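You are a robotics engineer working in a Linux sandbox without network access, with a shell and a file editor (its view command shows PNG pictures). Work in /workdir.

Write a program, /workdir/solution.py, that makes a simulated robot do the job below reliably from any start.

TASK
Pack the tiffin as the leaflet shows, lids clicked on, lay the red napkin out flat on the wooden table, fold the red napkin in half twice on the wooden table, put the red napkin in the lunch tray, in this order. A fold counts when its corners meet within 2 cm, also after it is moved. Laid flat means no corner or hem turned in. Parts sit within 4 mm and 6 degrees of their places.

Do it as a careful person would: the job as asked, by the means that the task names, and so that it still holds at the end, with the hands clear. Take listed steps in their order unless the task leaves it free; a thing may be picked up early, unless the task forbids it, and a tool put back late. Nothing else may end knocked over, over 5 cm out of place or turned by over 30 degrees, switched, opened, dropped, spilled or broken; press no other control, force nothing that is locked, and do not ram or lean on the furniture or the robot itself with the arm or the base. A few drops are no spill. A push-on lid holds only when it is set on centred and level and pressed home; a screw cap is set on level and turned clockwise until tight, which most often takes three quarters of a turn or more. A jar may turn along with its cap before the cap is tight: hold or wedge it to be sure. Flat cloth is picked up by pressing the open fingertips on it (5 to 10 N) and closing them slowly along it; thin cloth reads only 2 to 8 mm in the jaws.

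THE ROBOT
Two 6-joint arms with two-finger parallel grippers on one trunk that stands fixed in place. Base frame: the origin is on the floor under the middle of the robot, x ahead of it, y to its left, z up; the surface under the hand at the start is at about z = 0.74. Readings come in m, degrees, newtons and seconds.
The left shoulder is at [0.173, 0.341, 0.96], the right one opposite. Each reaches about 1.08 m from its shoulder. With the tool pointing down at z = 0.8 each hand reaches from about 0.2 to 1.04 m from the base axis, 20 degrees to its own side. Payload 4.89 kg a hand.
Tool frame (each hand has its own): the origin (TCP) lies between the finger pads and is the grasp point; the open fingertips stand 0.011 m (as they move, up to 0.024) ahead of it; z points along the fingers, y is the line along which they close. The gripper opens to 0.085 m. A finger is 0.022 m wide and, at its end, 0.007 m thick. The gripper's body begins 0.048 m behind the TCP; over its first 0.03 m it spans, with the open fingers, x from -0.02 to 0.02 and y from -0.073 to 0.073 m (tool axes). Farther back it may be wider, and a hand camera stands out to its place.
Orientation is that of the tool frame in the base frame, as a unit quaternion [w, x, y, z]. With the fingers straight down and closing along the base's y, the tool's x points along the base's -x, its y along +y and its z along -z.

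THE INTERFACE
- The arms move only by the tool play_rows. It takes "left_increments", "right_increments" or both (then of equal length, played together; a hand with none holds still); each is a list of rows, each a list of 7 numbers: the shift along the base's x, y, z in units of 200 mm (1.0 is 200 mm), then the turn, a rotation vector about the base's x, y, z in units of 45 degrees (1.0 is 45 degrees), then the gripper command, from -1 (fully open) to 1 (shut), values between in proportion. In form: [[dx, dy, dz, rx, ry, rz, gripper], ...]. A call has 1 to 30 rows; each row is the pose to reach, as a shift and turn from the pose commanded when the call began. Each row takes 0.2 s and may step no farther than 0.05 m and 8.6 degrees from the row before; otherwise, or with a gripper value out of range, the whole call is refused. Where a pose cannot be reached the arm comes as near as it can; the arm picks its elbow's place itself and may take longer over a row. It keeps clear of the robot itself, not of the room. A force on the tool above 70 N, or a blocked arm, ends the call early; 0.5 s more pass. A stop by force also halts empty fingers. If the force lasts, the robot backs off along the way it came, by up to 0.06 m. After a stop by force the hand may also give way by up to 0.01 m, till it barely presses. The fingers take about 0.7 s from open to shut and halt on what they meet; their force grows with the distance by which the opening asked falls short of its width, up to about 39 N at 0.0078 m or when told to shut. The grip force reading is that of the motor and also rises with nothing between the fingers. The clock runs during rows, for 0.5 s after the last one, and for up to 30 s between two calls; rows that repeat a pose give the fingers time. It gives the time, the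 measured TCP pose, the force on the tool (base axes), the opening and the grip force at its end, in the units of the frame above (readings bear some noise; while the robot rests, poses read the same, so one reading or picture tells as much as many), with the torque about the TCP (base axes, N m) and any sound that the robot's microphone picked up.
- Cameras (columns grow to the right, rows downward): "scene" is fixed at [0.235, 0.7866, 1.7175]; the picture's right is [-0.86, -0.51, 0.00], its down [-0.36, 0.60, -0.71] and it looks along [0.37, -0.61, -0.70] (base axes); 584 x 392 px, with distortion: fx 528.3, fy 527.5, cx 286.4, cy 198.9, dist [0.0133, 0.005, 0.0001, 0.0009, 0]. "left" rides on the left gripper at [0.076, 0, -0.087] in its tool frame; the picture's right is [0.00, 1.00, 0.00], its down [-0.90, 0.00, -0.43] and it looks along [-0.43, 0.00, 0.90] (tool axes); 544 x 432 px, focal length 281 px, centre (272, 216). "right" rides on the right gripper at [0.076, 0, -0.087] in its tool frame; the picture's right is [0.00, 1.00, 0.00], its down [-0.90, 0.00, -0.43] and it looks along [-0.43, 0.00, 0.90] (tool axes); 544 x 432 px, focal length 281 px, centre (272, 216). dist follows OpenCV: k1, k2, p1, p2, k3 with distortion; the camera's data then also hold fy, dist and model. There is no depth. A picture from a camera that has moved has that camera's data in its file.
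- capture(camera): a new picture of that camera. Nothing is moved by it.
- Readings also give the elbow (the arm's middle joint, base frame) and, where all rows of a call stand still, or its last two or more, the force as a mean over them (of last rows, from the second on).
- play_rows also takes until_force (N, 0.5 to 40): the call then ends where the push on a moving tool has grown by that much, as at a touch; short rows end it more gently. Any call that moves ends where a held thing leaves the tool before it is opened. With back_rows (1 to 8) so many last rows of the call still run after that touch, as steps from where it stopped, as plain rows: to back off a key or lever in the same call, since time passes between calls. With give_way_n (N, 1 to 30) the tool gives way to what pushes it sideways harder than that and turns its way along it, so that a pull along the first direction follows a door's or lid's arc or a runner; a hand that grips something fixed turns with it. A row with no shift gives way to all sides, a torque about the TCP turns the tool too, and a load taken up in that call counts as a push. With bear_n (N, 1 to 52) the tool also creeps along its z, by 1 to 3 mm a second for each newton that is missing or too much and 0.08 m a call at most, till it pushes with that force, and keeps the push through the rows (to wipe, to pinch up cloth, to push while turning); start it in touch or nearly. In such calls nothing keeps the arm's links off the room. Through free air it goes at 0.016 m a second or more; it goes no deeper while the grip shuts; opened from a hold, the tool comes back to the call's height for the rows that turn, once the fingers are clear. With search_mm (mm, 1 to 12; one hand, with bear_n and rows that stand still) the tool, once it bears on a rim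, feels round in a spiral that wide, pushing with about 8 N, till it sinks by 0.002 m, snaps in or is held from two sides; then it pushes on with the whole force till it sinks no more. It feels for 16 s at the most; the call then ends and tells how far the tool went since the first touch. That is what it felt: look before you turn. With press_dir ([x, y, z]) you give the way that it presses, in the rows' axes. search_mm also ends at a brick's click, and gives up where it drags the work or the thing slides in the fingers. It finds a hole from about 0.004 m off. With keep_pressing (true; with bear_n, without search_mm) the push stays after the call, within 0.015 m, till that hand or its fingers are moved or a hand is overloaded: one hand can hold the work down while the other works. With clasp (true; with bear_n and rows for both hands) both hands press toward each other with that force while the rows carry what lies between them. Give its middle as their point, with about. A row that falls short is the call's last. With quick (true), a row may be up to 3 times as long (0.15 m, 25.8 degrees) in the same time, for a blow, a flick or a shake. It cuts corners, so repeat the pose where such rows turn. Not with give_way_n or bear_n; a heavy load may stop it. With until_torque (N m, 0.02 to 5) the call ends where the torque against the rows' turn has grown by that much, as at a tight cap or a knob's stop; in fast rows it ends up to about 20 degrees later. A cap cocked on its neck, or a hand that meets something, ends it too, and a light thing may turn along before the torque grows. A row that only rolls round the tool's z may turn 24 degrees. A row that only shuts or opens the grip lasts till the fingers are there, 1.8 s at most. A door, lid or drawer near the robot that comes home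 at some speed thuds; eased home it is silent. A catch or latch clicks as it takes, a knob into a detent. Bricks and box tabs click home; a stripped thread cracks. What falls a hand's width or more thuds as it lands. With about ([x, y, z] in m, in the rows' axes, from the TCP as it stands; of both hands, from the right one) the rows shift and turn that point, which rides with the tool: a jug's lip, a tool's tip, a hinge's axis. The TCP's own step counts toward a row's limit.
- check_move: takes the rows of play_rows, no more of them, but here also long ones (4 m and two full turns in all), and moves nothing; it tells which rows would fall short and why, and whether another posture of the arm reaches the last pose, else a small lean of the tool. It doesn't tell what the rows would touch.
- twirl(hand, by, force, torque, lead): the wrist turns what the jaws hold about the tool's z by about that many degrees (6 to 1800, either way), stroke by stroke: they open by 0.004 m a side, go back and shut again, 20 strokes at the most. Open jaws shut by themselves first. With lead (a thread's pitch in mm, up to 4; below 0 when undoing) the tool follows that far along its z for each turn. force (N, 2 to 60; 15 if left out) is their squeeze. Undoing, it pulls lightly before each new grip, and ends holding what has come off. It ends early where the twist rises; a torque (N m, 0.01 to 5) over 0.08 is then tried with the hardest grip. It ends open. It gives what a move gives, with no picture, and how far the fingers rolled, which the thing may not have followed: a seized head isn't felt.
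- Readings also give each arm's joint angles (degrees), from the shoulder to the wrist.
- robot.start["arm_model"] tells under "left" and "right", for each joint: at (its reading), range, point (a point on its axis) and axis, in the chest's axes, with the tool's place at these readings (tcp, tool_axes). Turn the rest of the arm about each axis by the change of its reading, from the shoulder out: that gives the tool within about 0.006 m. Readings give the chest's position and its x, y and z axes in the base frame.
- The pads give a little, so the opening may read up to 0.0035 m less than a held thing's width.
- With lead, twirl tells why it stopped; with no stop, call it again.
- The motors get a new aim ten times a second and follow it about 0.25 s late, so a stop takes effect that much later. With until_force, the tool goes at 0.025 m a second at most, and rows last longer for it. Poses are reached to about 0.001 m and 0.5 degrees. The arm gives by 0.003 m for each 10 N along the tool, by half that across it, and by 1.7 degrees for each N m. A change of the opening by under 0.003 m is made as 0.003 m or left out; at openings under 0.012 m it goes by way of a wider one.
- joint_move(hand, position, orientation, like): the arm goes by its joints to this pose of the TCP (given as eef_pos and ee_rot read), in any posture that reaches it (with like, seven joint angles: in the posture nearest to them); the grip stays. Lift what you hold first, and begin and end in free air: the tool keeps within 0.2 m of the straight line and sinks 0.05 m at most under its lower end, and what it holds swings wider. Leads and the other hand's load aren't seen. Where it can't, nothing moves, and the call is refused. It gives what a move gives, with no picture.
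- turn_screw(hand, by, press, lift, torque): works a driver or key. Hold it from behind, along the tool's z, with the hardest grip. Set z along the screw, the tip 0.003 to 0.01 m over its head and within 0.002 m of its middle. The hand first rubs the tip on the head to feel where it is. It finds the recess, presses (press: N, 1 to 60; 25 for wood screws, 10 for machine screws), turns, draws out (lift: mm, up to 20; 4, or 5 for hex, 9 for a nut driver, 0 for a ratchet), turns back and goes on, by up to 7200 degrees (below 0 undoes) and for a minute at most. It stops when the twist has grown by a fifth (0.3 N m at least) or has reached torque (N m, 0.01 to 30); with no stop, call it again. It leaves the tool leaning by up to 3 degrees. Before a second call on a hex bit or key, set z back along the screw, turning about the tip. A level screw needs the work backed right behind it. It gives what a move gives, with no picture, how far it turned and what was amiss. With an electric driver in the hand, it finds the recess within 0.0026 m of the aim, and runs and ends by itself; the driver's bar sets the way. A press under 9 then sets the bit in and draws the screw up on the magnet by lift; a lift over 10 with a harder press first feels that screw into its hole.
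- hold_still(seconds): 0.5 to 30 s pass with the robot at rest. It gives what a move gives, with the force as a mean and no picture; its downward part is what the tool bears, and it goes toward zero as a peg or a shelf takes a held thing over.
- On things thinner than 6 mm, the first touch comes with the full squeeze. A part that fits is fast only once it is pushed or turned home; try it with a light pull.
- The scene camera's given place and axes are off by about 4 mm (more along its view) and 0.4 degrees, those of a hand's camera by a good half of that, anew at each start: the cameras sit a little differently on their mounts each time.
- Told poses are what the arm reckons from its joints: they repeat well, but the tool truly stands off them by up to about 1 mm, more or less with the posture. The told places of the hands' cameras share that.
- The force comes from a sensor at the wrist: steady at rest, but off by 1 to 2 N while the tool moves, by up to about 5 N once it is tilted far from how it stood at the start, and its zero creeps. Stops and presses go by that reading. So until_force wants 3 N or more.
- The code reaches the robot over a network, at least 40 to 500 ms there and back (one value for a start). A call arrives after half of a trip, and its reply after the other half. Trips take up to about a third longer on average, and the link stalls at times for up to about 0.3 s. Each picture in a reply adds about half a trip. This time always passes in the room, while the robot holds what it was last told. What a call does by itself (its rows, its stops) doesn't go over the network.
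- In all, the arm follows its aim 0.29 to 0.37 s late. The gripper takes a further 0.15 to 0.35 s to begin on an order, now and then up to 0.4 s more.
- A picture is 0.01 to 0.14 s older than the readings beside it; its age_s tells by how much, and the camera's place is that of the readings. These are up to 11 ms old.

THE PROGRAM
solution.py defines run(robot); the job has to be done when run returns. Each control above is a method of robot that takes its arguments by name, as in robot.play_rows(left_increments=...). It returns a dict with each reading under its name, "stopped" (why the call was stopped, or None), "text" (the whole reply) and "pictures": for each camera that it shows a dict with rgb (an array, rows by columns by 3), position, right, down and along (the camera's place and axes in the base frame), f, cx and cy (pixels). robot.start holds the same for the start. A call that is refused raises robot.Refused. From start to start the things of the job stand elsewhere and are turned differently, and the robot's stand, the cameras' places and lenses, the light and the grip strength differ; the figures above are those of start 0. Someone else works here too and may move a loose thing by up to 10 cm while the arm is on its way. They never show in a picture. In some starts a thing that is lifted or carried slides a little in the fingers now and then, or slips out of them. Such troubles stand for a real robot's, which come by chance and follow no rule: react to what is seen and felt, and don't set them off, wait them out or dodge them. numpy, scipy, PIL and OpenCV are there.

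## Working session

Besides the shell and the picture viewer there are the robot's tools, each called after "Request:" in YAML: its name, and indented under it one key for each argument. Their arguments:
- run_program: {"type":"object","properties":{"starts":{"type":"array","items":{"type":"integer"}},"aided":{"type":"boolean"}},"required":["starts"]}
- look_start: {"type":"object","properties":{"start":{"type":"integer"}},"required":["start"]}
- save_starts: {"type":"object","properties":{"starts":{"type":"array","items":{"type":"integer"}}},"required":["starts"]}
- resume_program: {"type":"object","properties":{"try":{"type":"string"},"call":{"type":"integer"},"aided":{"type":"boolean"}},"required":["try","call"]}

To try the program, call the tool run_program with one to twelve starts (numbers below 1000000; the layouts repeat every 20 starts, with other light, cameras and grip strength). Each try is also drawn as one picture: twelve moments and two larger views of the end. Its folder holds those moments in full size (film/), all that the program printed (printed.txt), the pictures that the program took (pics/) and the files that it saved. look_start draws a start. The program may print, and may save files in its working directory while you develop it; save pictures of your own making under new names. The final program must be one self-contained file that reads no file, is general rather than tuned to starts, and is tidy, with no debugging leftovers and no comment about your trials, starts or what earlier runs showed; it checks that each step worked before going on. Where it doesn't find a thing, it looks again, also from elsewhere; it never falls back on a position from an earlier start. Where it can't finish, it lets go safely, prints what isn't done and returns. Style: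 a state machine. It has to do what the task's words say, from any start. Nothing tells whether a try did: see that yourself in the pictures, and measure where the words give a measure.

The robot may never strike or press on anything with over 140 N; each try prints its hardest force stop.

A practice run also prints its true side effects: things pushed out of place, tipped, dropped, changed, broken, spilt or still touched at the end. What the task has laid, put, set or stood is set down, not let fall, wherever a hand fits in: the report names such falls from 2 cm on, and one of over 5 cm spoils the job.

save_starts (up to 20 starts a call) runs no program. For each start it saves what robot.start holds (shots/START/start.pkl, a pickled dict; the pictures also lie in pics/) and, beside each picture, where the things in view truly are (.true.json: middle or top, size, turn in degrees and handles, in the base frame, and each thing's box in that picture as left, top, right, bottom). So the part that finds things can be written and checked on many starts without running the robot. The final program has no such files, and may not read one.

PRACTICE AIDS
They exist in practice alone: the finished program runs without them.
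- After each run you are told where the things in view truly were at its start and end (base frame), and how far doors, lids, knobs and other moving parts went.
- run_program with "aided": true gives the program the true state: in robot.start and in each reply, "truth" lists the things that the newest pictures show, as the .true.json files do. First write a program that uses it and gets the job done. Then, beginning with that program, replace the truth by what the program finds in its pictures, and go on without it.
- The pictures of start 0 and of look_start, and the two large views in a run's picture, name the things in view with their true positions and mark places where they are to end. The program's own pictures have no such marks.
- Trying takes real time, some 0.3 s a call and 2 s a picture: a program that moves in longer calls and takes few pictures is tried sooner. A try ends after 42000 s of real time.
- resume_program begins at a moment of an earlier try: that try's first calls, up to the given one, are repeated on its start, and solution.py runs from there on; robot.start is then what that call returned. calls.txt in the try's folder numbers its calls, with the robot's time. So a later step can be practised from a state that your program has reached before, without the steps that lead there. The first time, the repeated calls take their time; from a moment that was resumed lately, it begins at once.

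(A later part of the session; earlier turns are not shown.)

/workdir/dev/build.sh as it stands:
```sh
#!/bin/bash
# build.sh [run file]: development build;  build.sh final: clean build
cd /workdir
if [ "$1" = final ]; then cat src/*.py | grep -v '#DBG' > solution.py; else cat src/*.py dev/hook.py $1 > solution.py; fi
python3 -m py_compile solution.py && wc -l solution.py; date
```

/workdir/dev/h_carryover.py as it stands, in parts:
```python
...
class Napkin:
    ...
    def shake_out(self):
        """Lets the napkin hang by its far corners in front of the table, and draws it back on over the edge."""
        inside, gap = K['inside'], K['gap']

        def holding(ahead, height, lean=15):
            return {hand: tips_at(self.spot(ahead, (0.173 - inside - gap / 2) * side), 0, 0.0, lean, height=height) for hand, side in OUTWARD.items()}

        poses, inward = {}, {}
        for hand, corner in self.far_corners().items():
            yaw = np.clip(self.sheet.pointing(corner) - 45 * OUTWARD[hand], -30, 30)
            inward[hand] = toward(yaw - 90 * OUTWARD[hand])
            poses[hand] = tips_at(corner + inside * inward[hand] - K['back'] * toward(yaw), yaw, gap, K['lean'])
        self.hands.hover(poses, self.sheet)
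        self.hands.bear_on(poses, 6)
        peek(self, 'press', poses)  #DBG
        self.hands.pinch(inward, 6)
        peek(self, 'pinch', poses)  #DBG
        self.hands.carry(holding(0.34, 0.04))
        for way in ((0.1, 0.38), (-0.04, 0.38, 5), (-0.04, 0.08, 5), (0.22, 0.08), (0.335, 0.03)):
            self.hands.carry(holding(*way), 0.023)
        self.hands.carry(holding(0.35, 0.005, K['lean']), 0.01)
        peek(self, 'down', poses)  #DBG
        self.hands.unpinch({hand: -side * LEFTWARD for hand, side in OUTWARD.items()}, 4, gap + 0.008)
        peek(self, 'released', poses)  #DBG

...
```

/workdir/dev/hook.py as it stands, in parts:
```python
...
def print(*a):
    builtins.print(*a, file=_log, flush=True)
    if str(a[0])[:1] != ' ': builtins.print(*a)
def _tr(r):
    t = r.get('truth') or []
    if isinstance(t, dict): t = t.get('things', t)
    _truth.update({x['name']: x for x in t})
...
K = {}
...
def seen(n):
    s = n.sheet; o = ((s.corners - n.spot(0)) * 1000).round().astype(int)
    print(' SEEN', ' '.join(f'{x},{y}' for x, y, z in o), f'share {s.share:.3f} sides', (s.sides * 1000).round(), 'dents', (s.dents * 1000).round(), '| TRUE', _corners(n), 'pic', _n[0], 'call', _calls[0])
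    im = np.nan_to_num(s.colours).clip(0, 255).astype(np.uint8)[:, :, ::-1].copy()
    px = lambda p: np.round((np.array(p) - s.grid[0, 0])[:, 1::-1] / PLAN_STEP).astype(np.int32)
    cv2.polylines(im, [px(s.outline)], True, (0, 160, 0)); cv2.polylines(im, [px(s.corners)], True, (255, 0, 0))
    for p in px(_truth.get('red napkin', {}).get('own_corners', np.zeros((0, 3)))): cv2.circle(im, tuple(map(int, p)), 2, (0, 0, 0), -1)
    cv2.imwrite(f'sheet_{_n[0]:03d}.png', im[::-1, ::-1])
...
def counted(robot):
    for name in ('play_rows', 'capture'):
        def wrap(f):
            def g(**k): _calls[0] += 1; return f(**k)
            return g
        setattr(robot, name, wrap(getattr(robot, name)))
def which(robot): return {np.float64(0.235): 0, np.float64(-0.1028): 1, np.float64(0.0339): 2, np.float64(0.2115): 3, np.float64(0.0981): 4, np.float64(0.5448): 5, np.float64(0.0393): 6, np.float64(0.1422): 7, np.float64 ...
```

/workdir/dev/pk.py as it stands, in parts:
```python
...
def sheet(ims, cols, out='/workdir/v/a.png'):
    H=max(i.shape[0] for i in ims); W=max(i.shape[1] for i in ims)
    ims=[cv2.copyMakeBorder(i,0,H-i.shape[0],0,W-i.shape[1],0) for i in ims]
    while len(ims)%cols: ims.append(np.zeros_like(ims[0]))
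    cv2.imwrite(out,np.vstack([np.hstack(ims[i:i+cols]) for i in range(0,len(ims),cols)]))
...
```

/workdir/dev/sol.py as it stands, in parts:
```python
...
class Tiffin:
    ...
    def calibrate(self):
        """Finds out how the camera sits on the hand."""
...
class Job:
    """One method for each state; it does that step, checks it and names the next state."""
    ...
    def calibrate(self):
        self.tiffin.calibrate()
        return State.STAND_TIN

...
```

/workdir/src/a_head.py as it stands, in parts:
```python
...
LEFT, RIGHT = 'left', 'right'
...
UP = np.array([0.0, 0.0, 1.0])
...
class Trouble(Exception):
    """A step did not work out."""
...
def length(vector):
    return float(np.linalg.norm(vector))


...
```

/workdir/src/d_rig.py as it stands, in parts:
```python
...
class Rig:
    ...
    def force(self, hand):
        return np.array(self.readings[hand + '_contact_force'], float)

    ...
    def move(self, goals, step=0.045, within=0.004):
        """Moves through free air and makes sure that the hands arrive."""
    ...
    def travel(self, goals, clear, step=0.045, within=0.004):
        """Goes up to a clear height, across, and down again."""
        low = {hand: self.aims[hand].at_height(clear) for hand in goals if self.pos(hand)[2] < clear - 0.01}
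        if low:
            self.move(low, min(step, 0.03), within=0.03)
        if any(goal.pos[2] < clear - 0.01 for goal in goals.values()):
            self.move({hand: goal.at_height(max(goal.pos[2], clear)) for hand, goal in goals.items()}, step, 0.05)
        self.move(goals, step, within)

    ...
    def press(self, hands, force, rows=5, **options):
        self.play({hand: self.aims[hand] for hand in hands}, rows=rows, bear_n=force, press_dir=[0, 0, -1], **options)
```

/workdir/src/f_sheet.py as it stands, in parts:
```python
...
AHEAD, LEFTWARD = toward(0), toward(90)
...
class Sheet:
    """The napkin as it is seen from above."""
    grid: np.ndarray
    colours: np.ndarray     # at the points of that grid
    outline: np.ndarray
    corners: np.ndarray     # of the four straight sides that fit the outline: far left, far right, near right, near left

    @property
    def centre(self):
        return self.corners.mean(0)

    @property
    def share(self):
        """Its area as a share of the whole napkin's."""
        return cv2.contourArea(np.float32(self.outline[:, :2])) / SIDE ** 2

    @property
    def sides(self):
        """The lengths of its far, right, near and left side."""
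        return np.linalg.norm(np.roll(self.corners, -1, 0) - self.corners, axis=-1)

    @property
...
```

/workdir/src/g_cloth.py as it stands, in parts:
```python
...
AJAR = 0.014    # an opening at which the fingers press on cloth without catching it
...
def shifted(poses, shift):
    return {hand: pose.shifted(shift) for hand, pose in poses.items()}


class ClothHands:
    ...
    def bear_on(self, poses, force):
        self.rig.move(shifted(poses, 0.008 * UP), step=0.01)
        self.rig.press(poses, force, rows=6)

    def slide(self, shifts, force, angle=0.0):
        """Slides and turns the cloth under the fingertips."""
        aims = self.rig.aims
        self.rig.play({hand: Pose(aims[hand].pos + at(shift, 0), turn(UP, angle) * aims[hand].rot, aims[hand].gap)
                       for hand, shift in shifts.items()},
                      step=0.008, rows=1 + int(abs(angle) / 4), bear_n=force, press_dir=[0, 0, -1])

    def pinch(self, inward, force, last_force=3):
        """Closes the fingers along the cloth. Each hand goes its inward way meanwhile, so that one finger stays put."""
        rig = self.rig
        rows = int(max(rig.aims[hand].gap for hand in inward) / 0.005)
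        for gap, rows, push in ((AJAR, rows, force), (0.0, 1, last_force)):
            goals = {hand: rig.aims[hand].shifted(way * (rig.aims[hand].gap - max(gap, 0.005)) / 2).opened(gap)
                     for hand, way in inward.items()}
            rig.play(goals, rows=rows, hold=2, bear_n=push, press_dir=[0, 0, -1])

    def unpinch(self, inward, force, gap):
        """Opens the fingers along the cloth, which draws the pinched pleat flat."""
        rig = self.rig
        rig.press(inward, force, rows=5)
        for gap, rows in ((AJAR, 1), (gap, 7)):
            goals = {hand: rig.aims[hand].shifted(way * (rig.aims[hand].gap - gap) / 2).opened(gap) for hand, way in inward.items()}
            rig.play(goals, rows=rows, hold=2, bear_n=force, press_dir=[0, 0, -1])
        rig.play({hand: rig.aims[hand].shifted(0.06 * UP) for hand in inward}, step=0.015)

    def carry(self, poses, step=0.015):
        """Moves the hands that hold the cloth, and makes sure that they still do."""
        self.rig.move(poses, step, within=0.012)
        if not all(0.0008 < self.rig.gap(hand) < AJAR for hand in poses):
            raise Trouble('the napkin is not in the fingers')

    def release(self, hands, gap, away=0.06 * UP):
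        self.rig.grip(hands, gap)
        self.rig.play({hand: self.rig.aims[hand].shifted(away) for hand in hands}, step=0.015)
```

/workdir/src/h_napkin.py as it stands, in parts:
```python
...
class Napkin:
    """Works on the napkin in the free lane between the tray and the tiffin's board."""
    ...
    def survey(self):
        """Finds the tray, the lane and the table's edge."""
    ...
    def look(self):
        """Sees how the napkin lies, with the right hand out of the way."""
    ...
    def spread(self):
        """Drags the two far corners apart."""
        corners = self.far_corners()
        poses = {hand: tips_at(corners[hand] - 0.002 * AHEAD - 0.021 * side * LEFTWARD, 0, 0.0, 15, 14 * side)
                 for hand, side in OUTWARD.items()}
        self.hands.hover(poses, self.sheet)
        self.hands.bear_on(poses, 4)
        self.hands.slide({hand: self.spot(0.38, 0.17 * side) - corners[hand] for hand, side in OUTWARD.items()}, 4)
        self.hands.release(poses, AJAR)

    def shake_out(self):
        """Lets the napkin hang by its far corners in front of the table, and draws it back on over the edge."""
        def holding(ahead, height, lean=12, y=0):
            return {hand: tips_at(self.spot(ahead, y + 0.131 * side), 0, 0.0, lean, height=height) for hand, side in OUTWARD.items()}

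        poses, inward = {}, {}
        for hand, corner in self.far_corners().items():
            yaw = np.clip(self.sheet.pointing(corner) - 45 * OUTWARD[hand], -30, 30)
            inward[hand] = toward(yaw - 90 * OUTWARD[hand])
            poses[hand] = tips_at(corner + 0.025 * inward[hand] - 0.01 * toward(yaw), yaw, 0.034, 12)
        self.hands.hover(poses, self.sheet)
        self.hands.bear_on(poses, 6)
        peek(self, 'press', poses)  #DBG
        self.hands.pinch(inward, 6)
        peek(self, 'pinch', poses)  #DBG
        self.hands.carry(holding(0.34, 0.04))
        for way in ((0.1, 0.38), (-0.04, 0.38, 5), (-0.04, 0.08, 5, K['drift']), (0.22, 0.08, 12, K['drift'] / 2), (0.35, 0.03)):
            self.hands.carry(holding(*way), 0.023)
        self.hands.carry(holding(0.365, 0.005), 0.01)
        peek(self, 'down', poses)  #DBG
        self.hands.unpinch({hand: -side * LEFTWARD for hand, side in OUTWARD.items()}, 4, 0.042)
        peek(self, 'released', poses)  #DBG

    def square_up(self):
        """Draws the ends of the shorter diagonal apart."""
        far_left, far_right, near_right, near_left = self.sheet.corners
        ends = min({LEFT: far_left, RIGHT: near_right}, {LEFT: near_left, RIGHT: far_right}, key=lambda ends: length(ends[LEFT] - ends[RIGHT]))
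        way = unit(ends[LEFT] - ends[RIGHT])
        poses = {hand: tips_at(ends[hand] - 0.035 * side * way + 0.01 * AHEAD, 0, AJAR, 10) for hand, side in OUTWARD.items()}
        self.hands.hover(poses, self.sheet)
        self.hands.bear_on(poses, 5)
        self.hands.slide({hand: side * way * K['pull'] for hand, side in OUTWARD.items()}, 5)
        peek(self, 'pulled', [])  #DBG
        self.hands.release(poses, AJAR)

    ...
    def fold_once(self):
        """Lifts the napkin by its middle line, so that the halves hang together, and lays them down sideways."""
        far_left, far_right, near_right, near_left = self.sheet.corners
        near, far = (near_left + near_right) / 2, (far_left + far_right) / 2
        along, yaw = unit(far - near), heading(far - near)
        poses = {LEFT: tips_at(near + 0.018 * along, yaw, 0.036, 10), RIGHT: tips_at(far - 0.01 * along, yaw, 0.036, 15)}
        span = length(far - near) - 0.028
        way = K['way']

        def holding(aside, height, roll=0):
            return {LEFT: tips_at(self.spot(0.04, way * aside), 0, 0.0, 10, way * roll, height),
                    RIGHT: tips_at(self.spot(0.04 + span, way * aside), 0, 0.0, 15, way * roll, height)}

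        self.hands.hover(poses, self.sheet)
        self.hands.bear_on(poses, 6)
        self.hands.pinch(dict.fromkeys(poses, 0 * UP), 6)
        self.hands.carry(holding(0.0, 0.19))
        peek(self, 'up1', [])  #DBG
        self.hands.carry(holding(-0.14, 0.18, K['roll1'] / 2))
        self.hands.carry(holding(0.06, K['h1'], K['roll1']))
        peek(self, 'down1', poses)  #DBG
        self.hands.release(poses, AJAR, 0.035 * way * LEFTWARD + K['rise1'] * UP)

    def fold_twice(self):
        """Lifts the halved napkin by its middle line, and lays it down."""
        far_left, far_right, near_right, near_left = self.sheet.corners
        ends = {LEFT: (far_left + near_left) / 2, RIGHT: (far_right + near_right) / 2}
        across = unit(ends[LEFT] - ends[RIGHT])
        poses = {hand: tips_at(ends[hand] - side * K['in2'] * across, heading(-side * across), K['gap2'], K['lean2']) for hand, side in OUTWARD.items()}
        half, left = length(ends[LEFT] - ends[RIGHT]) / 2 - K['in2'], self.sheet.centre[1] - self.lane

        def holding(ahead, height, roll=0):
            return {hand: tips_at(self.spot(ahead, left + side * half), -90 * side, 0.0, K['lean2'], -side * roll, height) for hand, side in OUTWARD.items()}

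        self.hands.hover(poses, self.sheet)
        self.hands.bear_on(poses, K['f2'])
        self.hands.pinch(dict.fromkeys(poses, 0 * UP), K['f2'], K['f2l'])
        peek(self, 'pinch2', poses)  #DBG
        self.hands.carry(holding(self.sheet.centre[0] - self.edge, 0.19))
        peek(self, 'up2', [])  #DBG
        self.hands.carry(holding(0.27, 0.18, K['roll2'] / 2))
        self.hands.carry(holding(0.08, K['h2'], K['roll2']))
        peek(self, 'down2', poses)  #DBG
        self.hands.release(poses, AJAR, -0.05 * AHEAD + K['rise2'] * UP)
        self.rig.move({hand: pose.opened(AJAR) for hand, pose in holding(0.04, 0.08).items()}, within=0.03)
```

View /workdir/v/a.png

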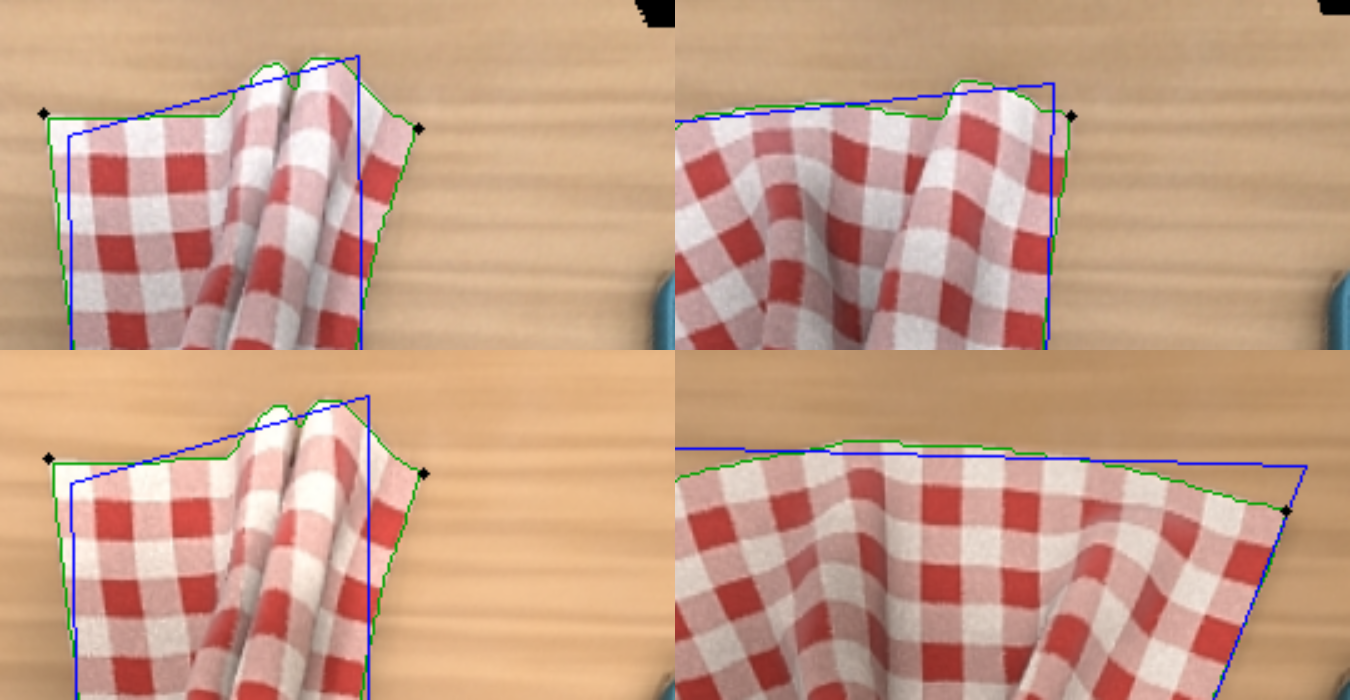

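```bash
cd /workdir && python3 - <<'E'
p='src/g_cloth.py'; s=open(p).read()
s=s.replace('''        self.rig.move(shifted(poses, 0.008 * UP), step=0.01)
        self.rig.press(poses, force, rows=6)
''','''        """Lowers the fingertips until they are felt to bear on the cloth."""
        rig = self.rig
        rig.move(shifted(poses, 0.006 * UP), step=0.01)
        idle = {hand: rig.force(hand)[2] for hand in poses}
        for _ in range(4):
            rig.press(poses, force, rows=6)
            if all(rig.force(hand)[2] > 0.65 * force + 0.35 * idle[hand] for hand in poses):
                return
        raise Trouble('the fingertips find nothing to bear on')
''')
s=s.replace("def pinch(self, inward, force, last_force=3):","def pinch(self, inward, force):").replace("for gap, rows, push in ((AJAR, rows, force), (0.0, 1, last_force)):","for gap, rows in ((AJAR, rows), (0.0, 1)):").replace("bear_n=push","bear_n=force")
s=s.replace("        rig.press(inward, force, rows=5)\n","")
open(p,'w').write(s)
p='src/d_rig.py'; s=open(p).read()
s=s.replace("self.move(low, min(step, 0.03), within=0.03)","self.move(low, min(step, 0.03), within=max(within, 0.03))")
open(p,'w').write(s)
p='src/f_sheet.py'; s=open(p).read()
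s=s.replace('''    @property
    def dents''','''    @property
    def skew(self):
        """By how much the diagonal from the far left is longer than the other."""
        return length(self.corners[0] - self.corners[2]) - length(self.corners[1] - self.corners[3])

    @property
    def dents''')
open(p,'w').write(s)
p='src/h_napkin.py'; s=open(p).read()
s=s.replace("bear_on(poses, 4)","bear_on(poses, 6)").replace("OUTWARD.items()}, 4)","OUTWARD.items()}, 6)")
s=s.replace("def holding(ahead, height, lean=12, y=0):","def holding(ahead, height, lean=12):").replace("y + 0.131","0.131").replace("(-0.04, 0.08, 5, K['drift']), (0.22, 0.08, 12, K['drift'] / 2)","(-0.04, 0.08, 5), (0.22, 0.08)")
s=s.replace("self.hands.carry(holding(0.365, 0.005), 0.01)","self.hands.bear_on(holding(0.365, 0.0), 5)").replace("4, 0.042)","5, 0.042)")
s=s.replace("way * K['pull']","way * (0.002 + 0.45 * abs(self.sheet.skew))")
s=s.replace("0.036","0.04").replace("        way = K['way']\n","").replace("way * aside","aside").replace("way * roll","0").replace("def holding(aside, height, roll=0)","def holding(aside, height)")
s=s.replace('''        self.hands.carry(holding(-0.14, 0.18, K['roll1'] / 2))
        self.hands.carry(holding(0.06, K['h1'], K['roll1']))''','''        for way in ((-0.16, 0.18), (-0.08, 0.135), (0.06, 0.008)):
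            self.hands.carry(holding(*way))''').replace("self.hands.release(poses, AJAR, 0.035 * way * LEFTWARD + K['rise1'] * UP)","self.hands.release(poses, K['open1'], (0.028 + K['open1'] / 2) * LEFTWARD + K['rise1'] * UP)")
s=s.replace(", K['f2'], K['f2l'])",", K['f2'])").replace('''        self.hands.carry(holding(0.27, 0.18, K['roll2'] / 2))
        self.hands.carry(holding(0.08, K['h2'], K['roll2']))''','''        for way in ((0.29, 0.17, 25), (0.21, 0.125, 30), (0.07, 0.016, 40)):
            self.hands.carry(holding(*way))''').replace("AJAR, -0.05 * AHEAD + K['rise2'] * UP","0.02, -0.05 * AHEAD + 0.01 * UP")
open(p,'w').write(s)
p='dev/hook.py'; s=open(p).read()
s=s.replace("f'share {s.share:.3f} sides'","f'share {s.share:.3f} skew {s.skew*1000:.0f} sides'")
open(p,'w').write(s)
E
cat > dev/x.py <<'E'
def run(robot):
    counted(robot); _tr(robot.start); K['peek'] = 1; i = which(robot)
    K.update(in2=0.018, lean2=8)
    v = dict([dict(open1=0.014, rise1=0), dict(open1=0.03, rise1=0), dict(open1=0.014, rise1=0.006)][i % 3], **[dict(gap2=0.055, f2=8), dict(gap2=0.068, f2=8), dict(gap2=0.055, f2=15), dict(gap2=0.062, f2=11)][i % 4])
    K.update(v); print(' K', v)
    job = Job(robot); job.survey(); job.calibrate()
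    print(' MOUNT', job.rig.cameras[LEFT].mount.round(5).tolist())
    n = Napkin(job.rig, job.tiffin); n.survey()
    try:
        for step in (n.spread, n.shake_out, n.square_up, n.fold_once, n.fold_twice):
            n.look()
            if step != n.square_up or abs(n.sheet.skew) > 0.006: step()
        n.look()
    except Trouble as e: print(step.__name__, e)
E
dev/build.sh dev/x.py
```

```text
1449 solution.py
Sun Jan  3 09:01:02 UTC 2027
```

Request:
run_program:
  starts: [0,1,2,3,4,5,6,7,8,9,11,14]
  aided: true

```text
start 0: the program ran to its end; ended at 205 s after 126 calls; force stops 0; side effects: none; picture: runs/046_start0/film.png
truly, at the start (base frame, m): bottom tiffin tin middle [0.676, 0.269, 0.771], turned -90.0 degrees; mini mayo tub middle [0.575, 0.343, 0.762], turned 104.0 degrees; cooling ring middle [0.681, 0.401, 0.758], turned -90.0 degrees; cutlet tin middle [0.814, 0.269, 0.773], turned -90.0 degrees; white tub lid middle [0.556, 0.26, 0.755], turned -48.0 degrees; tiffin lid middle [0.814, 0.399, 0.765], turned -90.0 degrees; red napkin middle [0.734, 0.007, 0.754], its own corners [[0.901, 0.091, 0.741], [0.894, -0.089, 0.744], [0.569, -0.078, 0.741], [0.573, 0.087, 0.742]], 40% lying open; wooden table top [0.892, 0.005, 0.74], turned -90.0 degrees; lunch tray top [0.665, -0.324, 0.744], turned -89.0 degrees; lunch tray middle [0.665, -0.324, 0.749], turned -89.0 degrees
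truly, at the end (base frame, m): bottom tiffin tin middle [0.676, 0.269, 0.771], turned -90.0 degrees; mini mayo tub middle [0.575, 0.343, 0.762], turned 104.0 degrees; cooling ring middle [0.681, 0.401, 0.758], turned -90.0 degrees; cutlet tin middle [0.814, 0.269, 0.773], turned -90.0 degrees; white tub lid middle [0.556, 0.26, 0.755], turned -48.0 degrees; tiffin lid middle [0.814, 0.399, 0.765], turned -90.0 degrees; red napkin middle [0.648, 0.009, 0.754], its own corners [[0.748, -0.006, 0.742], [0.706, -0.105, 0.746], [0.71, -0.076, 0.741], [0.731, 0.0, 0.742]], 26% lying open; wooden table top [0.892, 0.005, 0.74], turned -90.0 degrees; lunch tray top [0.665, -0.324, 0.744], turned -89.0 degrees; lunch tray middle [0.665, -0.324, 0.749], turned -89.0 degrees; tiffin leaflet middle [1.081, 0.125, 0.873], turned -90.0 degrees; tiffin board middle [0.706, 0.333, 0.744], turned -90.0 degrees

start 1: the program ran to its end; ended at 249 s after 125 calls; force stops 0; side effects: none; picture: runs/046_start1/film.png
truly, at the start (base frame, m): bottom tiffin tin middle [0.576, 0.119, 0.771], turned -90.0 degrees; mini mayo tub middle [0.446, 0.218, 0.762], turned -34.0 degrees; cooling ring middle [0.581, 0.251, 0.758], turned -90.0 degrees; cutlet tin middle [0.714, 0.119, 0.773], turned -90.0 degrees; white tub lid middle [0.471, 0.113, 0.755], turned 20.0 degrees; tiffin lid middle [0.714, 0.249, 0.765], turned -90.0 degrees; red napkin middle [0.634, -0.143, 0.754], its own corners [[0.801, -0.059, 0.741], [0.794, -0.238, 0.744], [0.469, -0.228, 0.741], [0.473, -0.063, 0.742]], 40% lying open; wooden table top [0.793, -0.145, 0.74], turned -90.0 degrees; lunch tray top [0.591, -0.473, 0.744], turned -90.0 degrees; tiffin board middle [0.606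, 0.183, 0.744], turned -90.0 degrees; lunch tray middle [0.591, -0.473, 0.749], turned -90.0 degrees; tiffin leaflet middle [0.981, -0.025, 0.873], turned -90.0 degrees
truly, at the end (base frame, m): bottom tiffin tin middle [0.576, 0.119, 0.771], turned -90.0 degrees; mini mayo tub middle [0.446, 0.218, 0.762], turned -34.0 degrees; cooling ring middle [0.581, 0.251, 0.758], turned -90.0 degrees; cutlet tin middle [0.714, 0.119, 0.773], turned -90.0 degrees; white tub lid middle [0.471, 0.113, 0.755], turned 20.0 degrees; tiffin lid middle [0.714, 0.249, 0.765], turned -90.0 degrees; red napkin middle [0.532, -0.153, 0.743], its own corners [[0.617, -0.245, 0.741], [0.618, -0.236, 0.745], [0.61, -0.238, 0.741], [0.616, -0.232, 0.742]], 27% lying open; wooden table top [0.793, -0.145, 0.74], turned -90.0 degrees; lunch tray top [0.591, -0.473, 0.744], turned -90.0 degrees; lunch tray middle [0.591, -0.473, 0.749], turned -90.0 degrees; tiffin leaflet middle [0.981, -0.025, 0.873], turned -90.0 degrees; tiffin board middle [0.606, 0.183, 0.744], turned -90.0 degrees

start 2: the program ran to its end; ended at 209 s after 125 calls; force stops 0; side effects: none; picture: runs/046_start2/film.png
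truly, at the start (base frame, m): bottom tiffin tin middle [0.626, 0.169, 0.771], turned -90.0 degrees; mini mayo tub middle [0.539, 0.349, 0.762], turned -172.0 degrees; cooling ring middle [0.631, 0.301, 0.758], turned -90.0 degrees; cutlet tin middle [0.764, 0.169, 0.773], turned -90.0 degrees; white tub lid middle [0.492, 0.264, 0.755], turned -20.0 degrees; tiffin lid middle [0.764, 0.299, 0.765], turned -90.0 degrees; red napkin middle [0.684, -0.093, 0.754], its own corners [[0.851, -0.009, 0.741], [0.844, -0.188, 0.744], [0.519, -0.178, 0.741], [0.523, -0.013, 0.742]], 40% lying open; lunch tray top [0.641, -0.423, 0.744], turned -90.0 degrees; tiffin board middle [0.656, 0.233, 0.744], turned -90.0 degrees; lunch tray middle [0.641, -0.423, 0.749], turned -90.0 degrees
truly, at the end (base frame, m): bottom tiffin tin middle [0.626, 0.169, 0.771], turned -90.0 degrees; mini mayo tub middle [0.539, 0.349, 0.762], turned -172.0 degrees; cooling ring middle [0.631, 0.301, 0.758], turned -90.0 degrees; cutlet tin middle [0.764, 0.169, 0.773], turned -90.0 degrees; white tub lid middle [0.492, 0.264, 0.755], turned -20.0 degrees; red napkin middle [0.599, -0.103, 0.746], its own corners [[0.725, -0.119, 0.741], [0.671, -0.203, 0.742], [0.677, -0.202, 0.741], [0.696, -0.092, 0.74]], 28% lying open; wooden table top [0.843, -0.095, 0.74], turned -90.0 degrees; lunch tray top [0.641, -0.423, 0.744], turned -90.0 degrees; lunch tray middle [0.641, -0.423, 0.749], turned -90.0 degrees; tiffin leaflet middle [1.031, 0.025, 0.873], turned -90.0 degrees; tiffin board middle [0.656, 0.233, 0.744], turned -90.0 degrees

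start 3: the program ran to its end; ended at 205 s after 125 calls; force stops 0; side effects: none; picture: runs/046_start3/film.png
truly, at the start (base frame, m): bottom tiffin tin middle [0.576, 0.169, 0.771], turned -90.0 degrees; mini mayo tub middle [0.46, 0.103, 0.76], turned 32.0 degrees; cooling ring middle [0.581, 0.301, 0.758], turned -90.0 degrees; cutlet tin middle [0.714, 0.169, 0.773], turned -90.0 degrees; white tub lid middle [0.443, 0.223, 0.755], turned 40.0 degrees; tiffin lid middle [0.714, 0.299, 0.765], turned -90.0 degrees; red napkin middle [0.634, -0.093, 0.754], its own corners [[0.801, -0.009, 0.741], [0.794, -0.189, 0.744], [0.469, -0.178, 0.741], [0.473, -0.013, 0.742]], 40% lying open; wooden table top [0.792, -0.095, 0.74], turned -90.0 degrees; lunch tray top [0.591, -0.423, 0.744], turned -90.0 degrees; tiffin board middle [0.606, 0.233, 0.744], turned -90.0 degrees; lunch tray middle [0.591, -0.423, 0.749], turned -90.0 degrees; tiffin leaflet middle [0.981, 0.025, 0.873], turned -90.0 degrees
truly, at the end (base frame, m): bottom tiffin tin middle [0.576, 0.169, 0.771], turned -90.0 degrees; mini mayo tub middle [0.46, 0.103, 0.76], turned 32.0 degrees; cooling ring middle [0.581, 0.301, 0.758], turned -90.0 degrees; cutlet tin middle [0.714, 0.169, 0.773], turned -90.0 degrees; white tub lid middle [0.443, 0.223, 0.755], turned 40.0 degrees; tiffin lid middle [0.714, 0.299, 0.765], turned -90.0 degrees; red napkin middle [0.535, -0.113, 0.744], its own corners [[0.647, -0.181, 0.741], [0.614, -0.201, 0.742], [0.606, -0.205, 0.741], [0.612, -0.194, 0.742]], 27% lying open; wooden table top [0.792, -0.095, 0.74], turned -90.0 degrees; lunch tray top [0.591, -0.423, 0.744], turned -90.0 degrees; lunch tray middle [0.591, -0.423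, 0.749], turned -90.0 degrees; tiffin leaflet middle [0.981, 0.025, 0.873], turned -90.0 degrees; tiffin board middle [0.606, 0.233, 0.744], turned -90.0 degrees

start 4: the program ran to its end; ended at 218 s after 125 calls; force stops 0; side effects: none; picture: runs/046_start4/film.png
truly, at the start (base frame, m): bottom tiffin tin middle [0.724, 0.168, 0.771], turned -91.0 degrees; mini mayo tub middle [0.609, 0.326, 0.762], turned 130.0 degrees; cooling ring middle [0.732, 0.3, 0.758], turned -91.0 degrees; cutlet tin middle [0.862, 0.166, 0.773], turned -91.0 degrees; white tub lid middle [0.597, 0.097, 0.751], turned -172.0 degrees; tiffin lid middle [0.864, 0.296, 0.765], turned -91.0 degrees; red napkin middle [0.784, -0.093, 0.754], its own corners [[0.951, -0.009, 0.741], [0.944, -0.189, 0.744], [0.619, -0.178, 0.741], [0.623, -0.013, 0.742]], 40% lying open; wooden table top [0.942, -0.095, 0.74], turned -90.0 degrees; lunch tray top [0.741, -0.423, 0.744], turned -90.0 degrees; tiffin board middle [0.755, 0.232, 0.744], turned -91.0 degrees
truly, at the end (base frame, m): bottom tiffin tin middle [0.724, 0.168, 0.771], turned -91.0 degrees; mini mayo tub middle [0.609, 0.326, 0.762], turned 130.0 degrees; cooling ring middle [0.732, 0.3, 0.758], turned -91.0 degrees; cutlet tin middle [0.862, 0.166, 0.773], turned -91.0 degrees; white tub lid middle [0.597, 0.097, 0.751], turned -172.0 degrees; tiffin lid middle [0.864, 0.296, 0.765], turned -91.0 degrees; red napkin middle [0.7, -0.09, 0.745], its own corners [[0.822, -0.117, 0.741], [0.747, -0.183, 0.743], [0.768, -0.179, 0.741], [0.772, -0.116, 0.741]], 30% lying open; wooden table top [0.942, -0.095, 0.74], turned -90.0 degrees; lunch tray top [0.741, -0.423, 0.744], turned -90.0 degrees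; lunch tray middle [0.741, -0.423, 0.749], turned -90.0 degrees; tiffin board middle [0.755, 0.232, 0.744], turned -91.0 degrees

start 5: the program ran to its end; ended at 233 s after 132 calls; force stops 0; side effects: none; picture: runs/046_start5/film.png
truly, at the start (base frame, m): bottom tiffin tin middle [0.726, 0.277, 0.771], turned -90.0 degrees; mini mayo tub middle [0.581, 0.424, 0.759], turned 161.0 degrees; cooling ring middle [0.731, 0.409, 0.758], turned -90.0 degrees; cutlet tin middle [0.864, 0.277, 0.773], turned -90.0 degrees; white tub lid middle [0.592, 0.307, 0.755], turned -14.0 degrees; tiffin lid middle [0.864, 0.407, 0.765], turned -90.0 degrees; red napkin middle [0.784, 0.007, 0.754], its own corners [[0.951, 0.091, 0.741], [0.944, -0.089, 0.744], [0.619, -0.078, 0.741], [0.623, 0.087, 0.742]], 40% lying open; wooden table top [0.942, 0.005, 0.74], turned -90.0 degrees; lunch tray top [0.741, -0.323, 0.744], turned -90.0 degrees; lunch tray middle [0.741, -0.323, 0.749], turned -90.0 degrees; tiffin board middle [0.756, 0.341, 0.744], turned -90.0 degrees
truly, at the end (base frame, m): bottom tiffin tin middle [0.726, 0.277, 0.771], turned -90.0 degrees; mini mayo tub middle [0.581, 0.424, 0.759], turned 161.0 degrees; cooling ring middle [0.731, 0.409, 0.758], turned -90.0 degrees; cutlet tin middle [0.864, 0.277, 0.773], turned -90.0 degrees; white tub lid middle [0.592, 0.307, 0.755], turned -14.0 degrees; tiffin lid middle [0.864, 0.407, 0.765], turned -90.0 degrees; red napkin middle [0.684, -0.011, 0.743], its own corners [[0.795, -0.074, 0.741], [0.769, -0.097, 0.743], [0.76, -0.099, 0.741], [0.766, -0.095, 0.742]], 27% lying open; wooden table top [0.942, 0.005, 0.74], turned -90.0 degrees; lunch tray top [0.741,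 -0.323, 0.744], turned -90.0 degrees; lunch tray middle [0.741, -0.323, 0.749], turned -90.0 degrees; tiffin leaflet middle [1.131, 0.125, 0.873], turned -90.0 degrees; tiffin board middle [0.756, 0.341, 0.744], turned -90.0 degrees

start 6: the program ran to its end; ended at 183 s after 115 calls; force stops 0; side effects: none; picture: runs/046_start6/film.png
truly, at the start (base frame, m): bottom tiffin tin middle [0.626, 0.219, 0.771], turned -90.0 degrees; mini mayo tub middle [0.507, 0.302, 0.762], turned -4.0 degrees; cooling ring middle [0.631, 0.351, 0.758], turned -90.0 degrees; cutlet tin middle [0.764, 0.219, 0.773], turned -90.0 degrees; white tub lid middle [0.507, 0.149, 0.752], turned -59.0 degrees; tiffin lid middle [0.764, 0.349, 0.765], turned -90.0 degrees; red napkin middle [0.684, -0.043, 0.754], its own corners [[0.851, 0.041, 0.741], [0.844, -0.139, 0.744], [0.519, -0.128, 0.741], [0.523, 0.037, 0.742]], 40% lying open; wooden table top [0.842, -0.045, 0.74], turned -90.0 degrees; lunch tray top [0.641, -0.373, 0.744], turned -90.0 degrees; tiffin board middle [0.656, 0.283, 0.744], turned -90.0 degrees; lunch tray middle [0.641, -0.373, 0.749], turned -90.0 degrees; tiffin leaflet middle [1.031, 0.075, 0.873], turned -90.0 degrees
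truly, at the end (base frame, m): bottom tiffin tin middle [0.626, 0.219, 0.771], turned -90.0 degrees; mini mayo tub middle [0.507, 0.302, 0.762], turned -4.0 degrees; cooling ring middle [0.631, 0.351, 0.758], turned -90.0 degrees; cutlet tin middle [0.764, 0.219, 0.773], turned -90.0 degrees; white tub lid middle [0.507, 0.149, 0.752], turned -59.0 degrees; tiffin lid middle [0.764, 0.349, 0.765], turned -90.0 degrees; red napkin middle [0.604, -0.053, 0.751], its own corners [[0.699, -0.095, 0.743], [0.673, -0.166, 0.741], [0.676, -0.143, 0.741], [0.638, -0.072, 0.74]], 28% lying open; wooden table top [0.842, -0.045, 0.74], turned -90.0 degrees; lunch tray top [0.641, -0.373, 0.744], turned -90.0 degrees; lunch tray middle [0.641, -0.373, 0.749], turned -90.0 degrees; tiffin leaflet middle [1.031, 0.075, 0.873], turned -90.0 degrees; tiffin board middle [0.656, 0.283, 0.744], turned -90.0 degrees

start 7: the program ran to its end; ended at 215 s after 127 calls; force stops 0; side effects: none; picture: runs/046_start7/film.png
truly, at the start (base frame, m): bottom tiffin tin middle [0.623, 0.177, 0.771], turned -90.0 degrees; mini mayo tub middle [0.519, 0.22, 0.762], turned -166.0 degrees; cooling ring middle [0.628, 0.309, 0.758], turned -90.0 degrees; cutlet tin middle [0.761, 0.177, 0.773], turned -90.0 degrees; white tub lid middle [0.524, 0.099, 0.751], turned 71.0 degrees; tiffin lid middle [0.761, 0.307, 0.765], turned -90.0 degrees; red napkin middle [0.684, -0.093, 0.754], its own corners [[0.851, -0.009, 0.741], [0.844, -0.188, 0.744], [0.519, -0.178, 0.741], [0.523, -0.013, 0.742]], 40% lying open; wooden table top [0.843, -0.095, 0.74], turned -90.0 degrees; lunch tray top [0.619, -0.427, 0.744], turned -92.0 degrees; tiffin board middle [0.653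, 0.241, 0.744], turned -90.0 degrees; lunch tray middle [0.619, -0.427, 0.749], turned -92.0 degrees
truly, at the end (base frame, m): bottom tiffin tin middle [0.623, 0.177, 0.771], turned -90.0 degrees; mini mayo tub middle [0.519, 0.22, 0.762], turned -166.0 degrees; cooling ring middle [0.628, 0.309, 0.758], turned -90.0 degrees; cutlet tin middle [0.761, 0.177, 0.773], turned -90.0 degrees; white tub lid middle [0.524, 0.099, 0.751], turned 71.0 degrees; red napkin middle [0.582, -0.117, 0.743], its own corners [[0.693, -0.18, 0.741], [0.669, -0.202, 0.744], [0.659, -0.206, 0.741], [0.661, -0.2, 0.743]], 27% lying open; wooden table top [0.843, -0.095, 0.74], turned -90.0 degrees; lunch tray top [0.619, -0.427, 0.744], turned -92.0 degrees; lunch tray middle [0.619, -0.427, 0.749], turned -92.0 degrees; tiffin leaflet middle [1.031, 0.025, 0.873], turned -90.0 degrees

start 8: the program ran to its end; ended at 219 s after 125 calls; force stops 0; side effects: none; picture: runs/046_start8/film.png
truly, at the start (base frame, m): bottom tiffin tin middle [0.626, 0.169, 0.771], turned -90.0 degrees; mini mayo tub middle [0.48, 0.306, 0.759], turned 49.0 degrees; cooling ring middle [0.631, 0.301, 0.758], turned -90.0 degrees; cutlet tin middle [0.764, 0.169, 0.773], turned -90.0 degrees; white tub lid middle [0.511, 0.09, 0.751], turned 173.0 degrees; tiffin lid middle [0.764, 0.299, 0.765], turned -90.0 degrees; red napkin middle [0.684, -0.093, 0.754], its own corners [[0.851, -0.009, 0.741], [0.844, -0.188, 0.744], [0.519, -0.178, 0.741], [0.523, -0.013, 0.742]], 40% lying open; wooden table top [0.843, -0.095, 0.74], turned -90.0 degrees; lunch tray top [0.641, -0.423, 0.744], turned -90.0 degrees; lunch tray middle [0.641, -0.423, 0.749], turned -90.0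 degrees; tiffin board middle [0.656, 0.233, 0.744], turned -90.0 degrees
truly, at the end (base frame, m): bottom tiffin tin middle [0.626, 0.169, 0.771], turned -90.0 degrees; mini mayo tub middle [0.48, 0.306, 0.759], turned 49.0 degrees; cooling ring middle [0.631, 0.301, 0.758], turned -90.0 degrees; cutlet tin middle [0.764, 0.169, 0.773], turned -90.0 degrees; white tub lid middle [0.511, 0.09, 0.751], turned 173.0 degrees; tiffin lid middle [0.764, 0.299, 0.765], turned -90.0 degrees; red napkin middle [0.607, -0.081, 0.751], its own corners [[0.714, -0.096, 0.746], [0.67, -0.204, 0.743], [0.624, -0.177, 0.741], [0.621, -0.041, 0.741]], 31% lying open; wooden table top [0.843, -0.095, 0.74], turned -90.0 degrees; lunch tray top [0.641, -0.423, 0.744], turned -90.0 degrees; lunch tray middle [0.641, -0.423, 0.749], turned -90.0 degrees; tiffin leaflet middle [1.031, 0.025, 0.873], turned -90.0 degrees; tiffin board middle [0.656, 0.233, 0.744], turned -90.0 degrees

start 9: the program ran to its end; ended at 111 s after 75 calls; force stops 0; side effects: lunch napkin is still touched; picture: runs/046_start9/film.png
truly, at the start (base frame, m): bottom tiffin tin middle [0.526, 0.319, 0.771], turned -90.0 degrees; mini mayo tub middle [0.425, 0.401, 0.762], turned -75.0 degrees; cooling ring middle [0.531, 0.451, 0.758], turned -90.0 degrees; cutlet tin middle [0.664, 0.319, 0.773], turned -90.0 degrees; white tub lid middle [0.389, 0.257, 0.751], turned -57.0 degrees; tiffin lid middle [0.664, 0.449, 0.765], turned -90.0 degrees; red napkin middle [0.584, 0.057, 0.754], its own corners [[0.751, 0.141, 0.741], [0.744, -0.039, 0.744], [0.419, -0.028, 0.741], [0.423, 0.137, 0.742]], 40% lying open; wooden table top [0.742, 0.055, 0.74], turned -90.0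 degrees; lunch tray top [0.541, -0.273, 0.744], turned -90.0 degrees; tiffin board middle [0.556, 0.383, 0.744], turned -90.0 degrees; lunch tray middle [0.541, -0.273, 0.749], turned -90.0 degrees; tiffin leaflet middle [0.931, 0.175, 0.873], turned -90.0 degrees
truly, at the end (base frame, m): bottom tiffin tin middle [0.526, 0.319, 0.771], turned -90.0 degrees; mini mayo tub middle [0.425, 0.401, 0.762], turned -75.0 degrees; cooling ring middle [0.531, 0.451, 0.758], turned -90.0 degrees; cutlet tin middle [0.664, 0.319, 0.773], turned -90.0 degrees; white tub lid middle [0.389, 0.257, 0.751], turned -57.0 degrees; tiffin lid middle [0.664, 0.449, 0.765], turned -90.0 degrees; red napkin middle [0.554, 0.049, 0.741], its own corners [[0.737, 0.214, 0.741], [0.724, -0.134, 0.742], [0.371, -0.124, 0.741], [0.392, 0.228, 0.745]], 97% lying open; wooden table top [0.742, 0.055, 0.74], turned -90.0 degrees; lunch tray top [0.541, -0.273, 0.744], turned -90.0 degrees; tiffin board middle [0.556, 0.383, 0.744], turned -90.0 degrees; lunch tray middle [0.541, -0.273, 0.749], turned -90.0 degrees; folded teal t-shirt middle [0.938, -0.26, 0.544], turned -89.0 degrees; tiffin leaflet middle [0.931, 0.175, 0.873], turned -90.0 degrees; folded teal t-shirt middle [0.941, -0.256, 0.523], turned -91.0 degrees; linen board middle [0.936, -0.255, 0.509], turned -90.0 degrees
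square_up the fingertips find nothing to bear on

start 11: the program ran to its end; ended at 209 s after 124 calls; force stops 0; side effects: none; picture: runs/046_start11/film.png
truly, at the start (base frame, m): bottom tiffin tin middle [0.577, 0.217, 0.771], turned -87.0 degrees; mini mayo tub middle [0.472, 0.372, 0.762], turned -89.0 degrees; cooling ring middle [0.575, 0.349, 0.758], turned -87.0 degrees; cutlet tin middle [0.715, 0.224, 0.773], turned -87.0 degrees; white tub lid middle [0.438, 0.252, 0.754], turned 176.0 degrees; tiffin lid middle [0.708, 0.354, 0.765], turned -87.0 degrees; red napkin middle [0.634, -0.043, 0.754], its own corners [[0.801, 0.041, 0.741], [0.794, -0.138, 0.744], [0.469, -0.128, 0.741], [0.473, 0.037, 0.742]], 40% lying open; wooden table top [0.793, -0.045, 0.74], turned -90.0 degrees; lunch tray top [0.591, -0.373, 0.744], turned -90.0 degrees; tiffin board middle [0.604, 0.282, 0.744], turned -87.0 degrees; lunch tray middle [0.591, -0.373, 0.749], turned -90.0 degrees; tiffin leaflet middle [0.981, 0.075, 0.873], turned -90.0 degrees
truly, at the end (base frame, m): bottom tiffin tin middle [0.577, 0.217, 0.771], turned -87.0 degrees; mini mayo tub middle [0.472, 0.372, 0.762], turned -89.0 degrees; cooling ring middle [0.575, 0.349, 0.758], turned -87.0 degrees; cutlet tin middle [0.715, 0.224, 0.773], turned -87.0 degrees; white tub lid middle [0.438, 0.252, 0.754], turned 176.0 degrees; red napkin middle [0.545, -0.043, 0.747], its own corners [[0.656, -0.08, 0.741], [0.609, -0.154, 0.741], [0.632, -0.125, 0.741], [0.619, -0.056, 0.74]], 30% lying open; wooden table top [0.793, -0.045, 0.74], turned -90.0 degrees; lunch tray top [0.591, -0.373, 0.744], turned -90.0 degrees; lunch tray middle [0.591, -0.373, 0.749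], turned -90.0 degrees; tiffin leaflet middle [0.981, 0.075, 0.873], turned -90.0 degrees; tiffin board middle [0.604, 0.282, 0.744], turned -87.0 degrees

start 14: the program ran to its end; ended at 236 s after 132 calls; force stops 0; side effects: none; picture: runs/046_start14/film.png
truly, at the start (base frame, m): bottom tiffin tin middle [0.676, 0.269, 0.771], turned -90.0 degrees; mini mayo tub middle [0.549, 0.452, 0.762], turned -115.0 degrees; cooling ring middle [0.681, 0.401, 0.758], turned -90.0 degrees; cutlet tin middle [0.814, 0.269, 0.773], turned -90.0 degrees; white tub lid middle [0.582, 0.325, 0.755], turned 83.0 degrees; tiffin lid middle [0.814, 0.399, 0.765], turned -90.0 degrees; red napkin middle [0.734, 0.007, 0.754], its own corners [[0.901, 0.091, 0.741], [0.894, -0.089, 0.744], [0.569, -0.078, 0.741], [0.573, 0.087, 0.742]], 40% lying open; wooden table top [0.892, 0.005, 0.74], turned -90.0 degrees; lunch tray top [0.691, -0.323, 0.744], turned -90.0 degrees; tiffin board middle [0.706, 0.333, 0.744], turned -90.0 degrees; lunch tray middle [0.691, -0.323, 0.749], turned -90.0 degrees
truly, at the end (base frame, m): bottom tiffin tin middle [0.676, 0.269, 0.771], turned -90.0 degrees; mini mayo tub middle [0.549, 0.452, 0.762], turned -115.0 degrees; cooling ring middle [0.681, 0.401, 0.758], turned -90.0 degrees; cutlet tin middle [0.814, 0.269, 0.773], turned -90.0 degrees; white tub lid middle [0.582, 0.325, 0.755], turned 83.0 degrees; tiffin lid middle [0.814, 0.399, 0.765], turned -90.0 degrees; red napkin middle [0.653, 0.001, 0.748], its own corners [[0.735, -0.044, 0.741], [0.717, -0.123, 0.741], [0.723, -0.089, 0.741], [0.718, 0.018, 0.741]], 29% lying open; wooden table top [0.892, 0.005, 0.74], turned -90.0 degrees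; lunch tray top [0.691, -0.323, 0.744], turned -90.0 degrees; lunch tray middle [0.691, -0.323, 0.749], turned -90.0 degrees; tiffin leaflet middle [1.081, 0.125, 0.873], turned -90.0 degrees; tiffin board middle [0.706, 0.333, 0.744], turned -90.0 degrees
```

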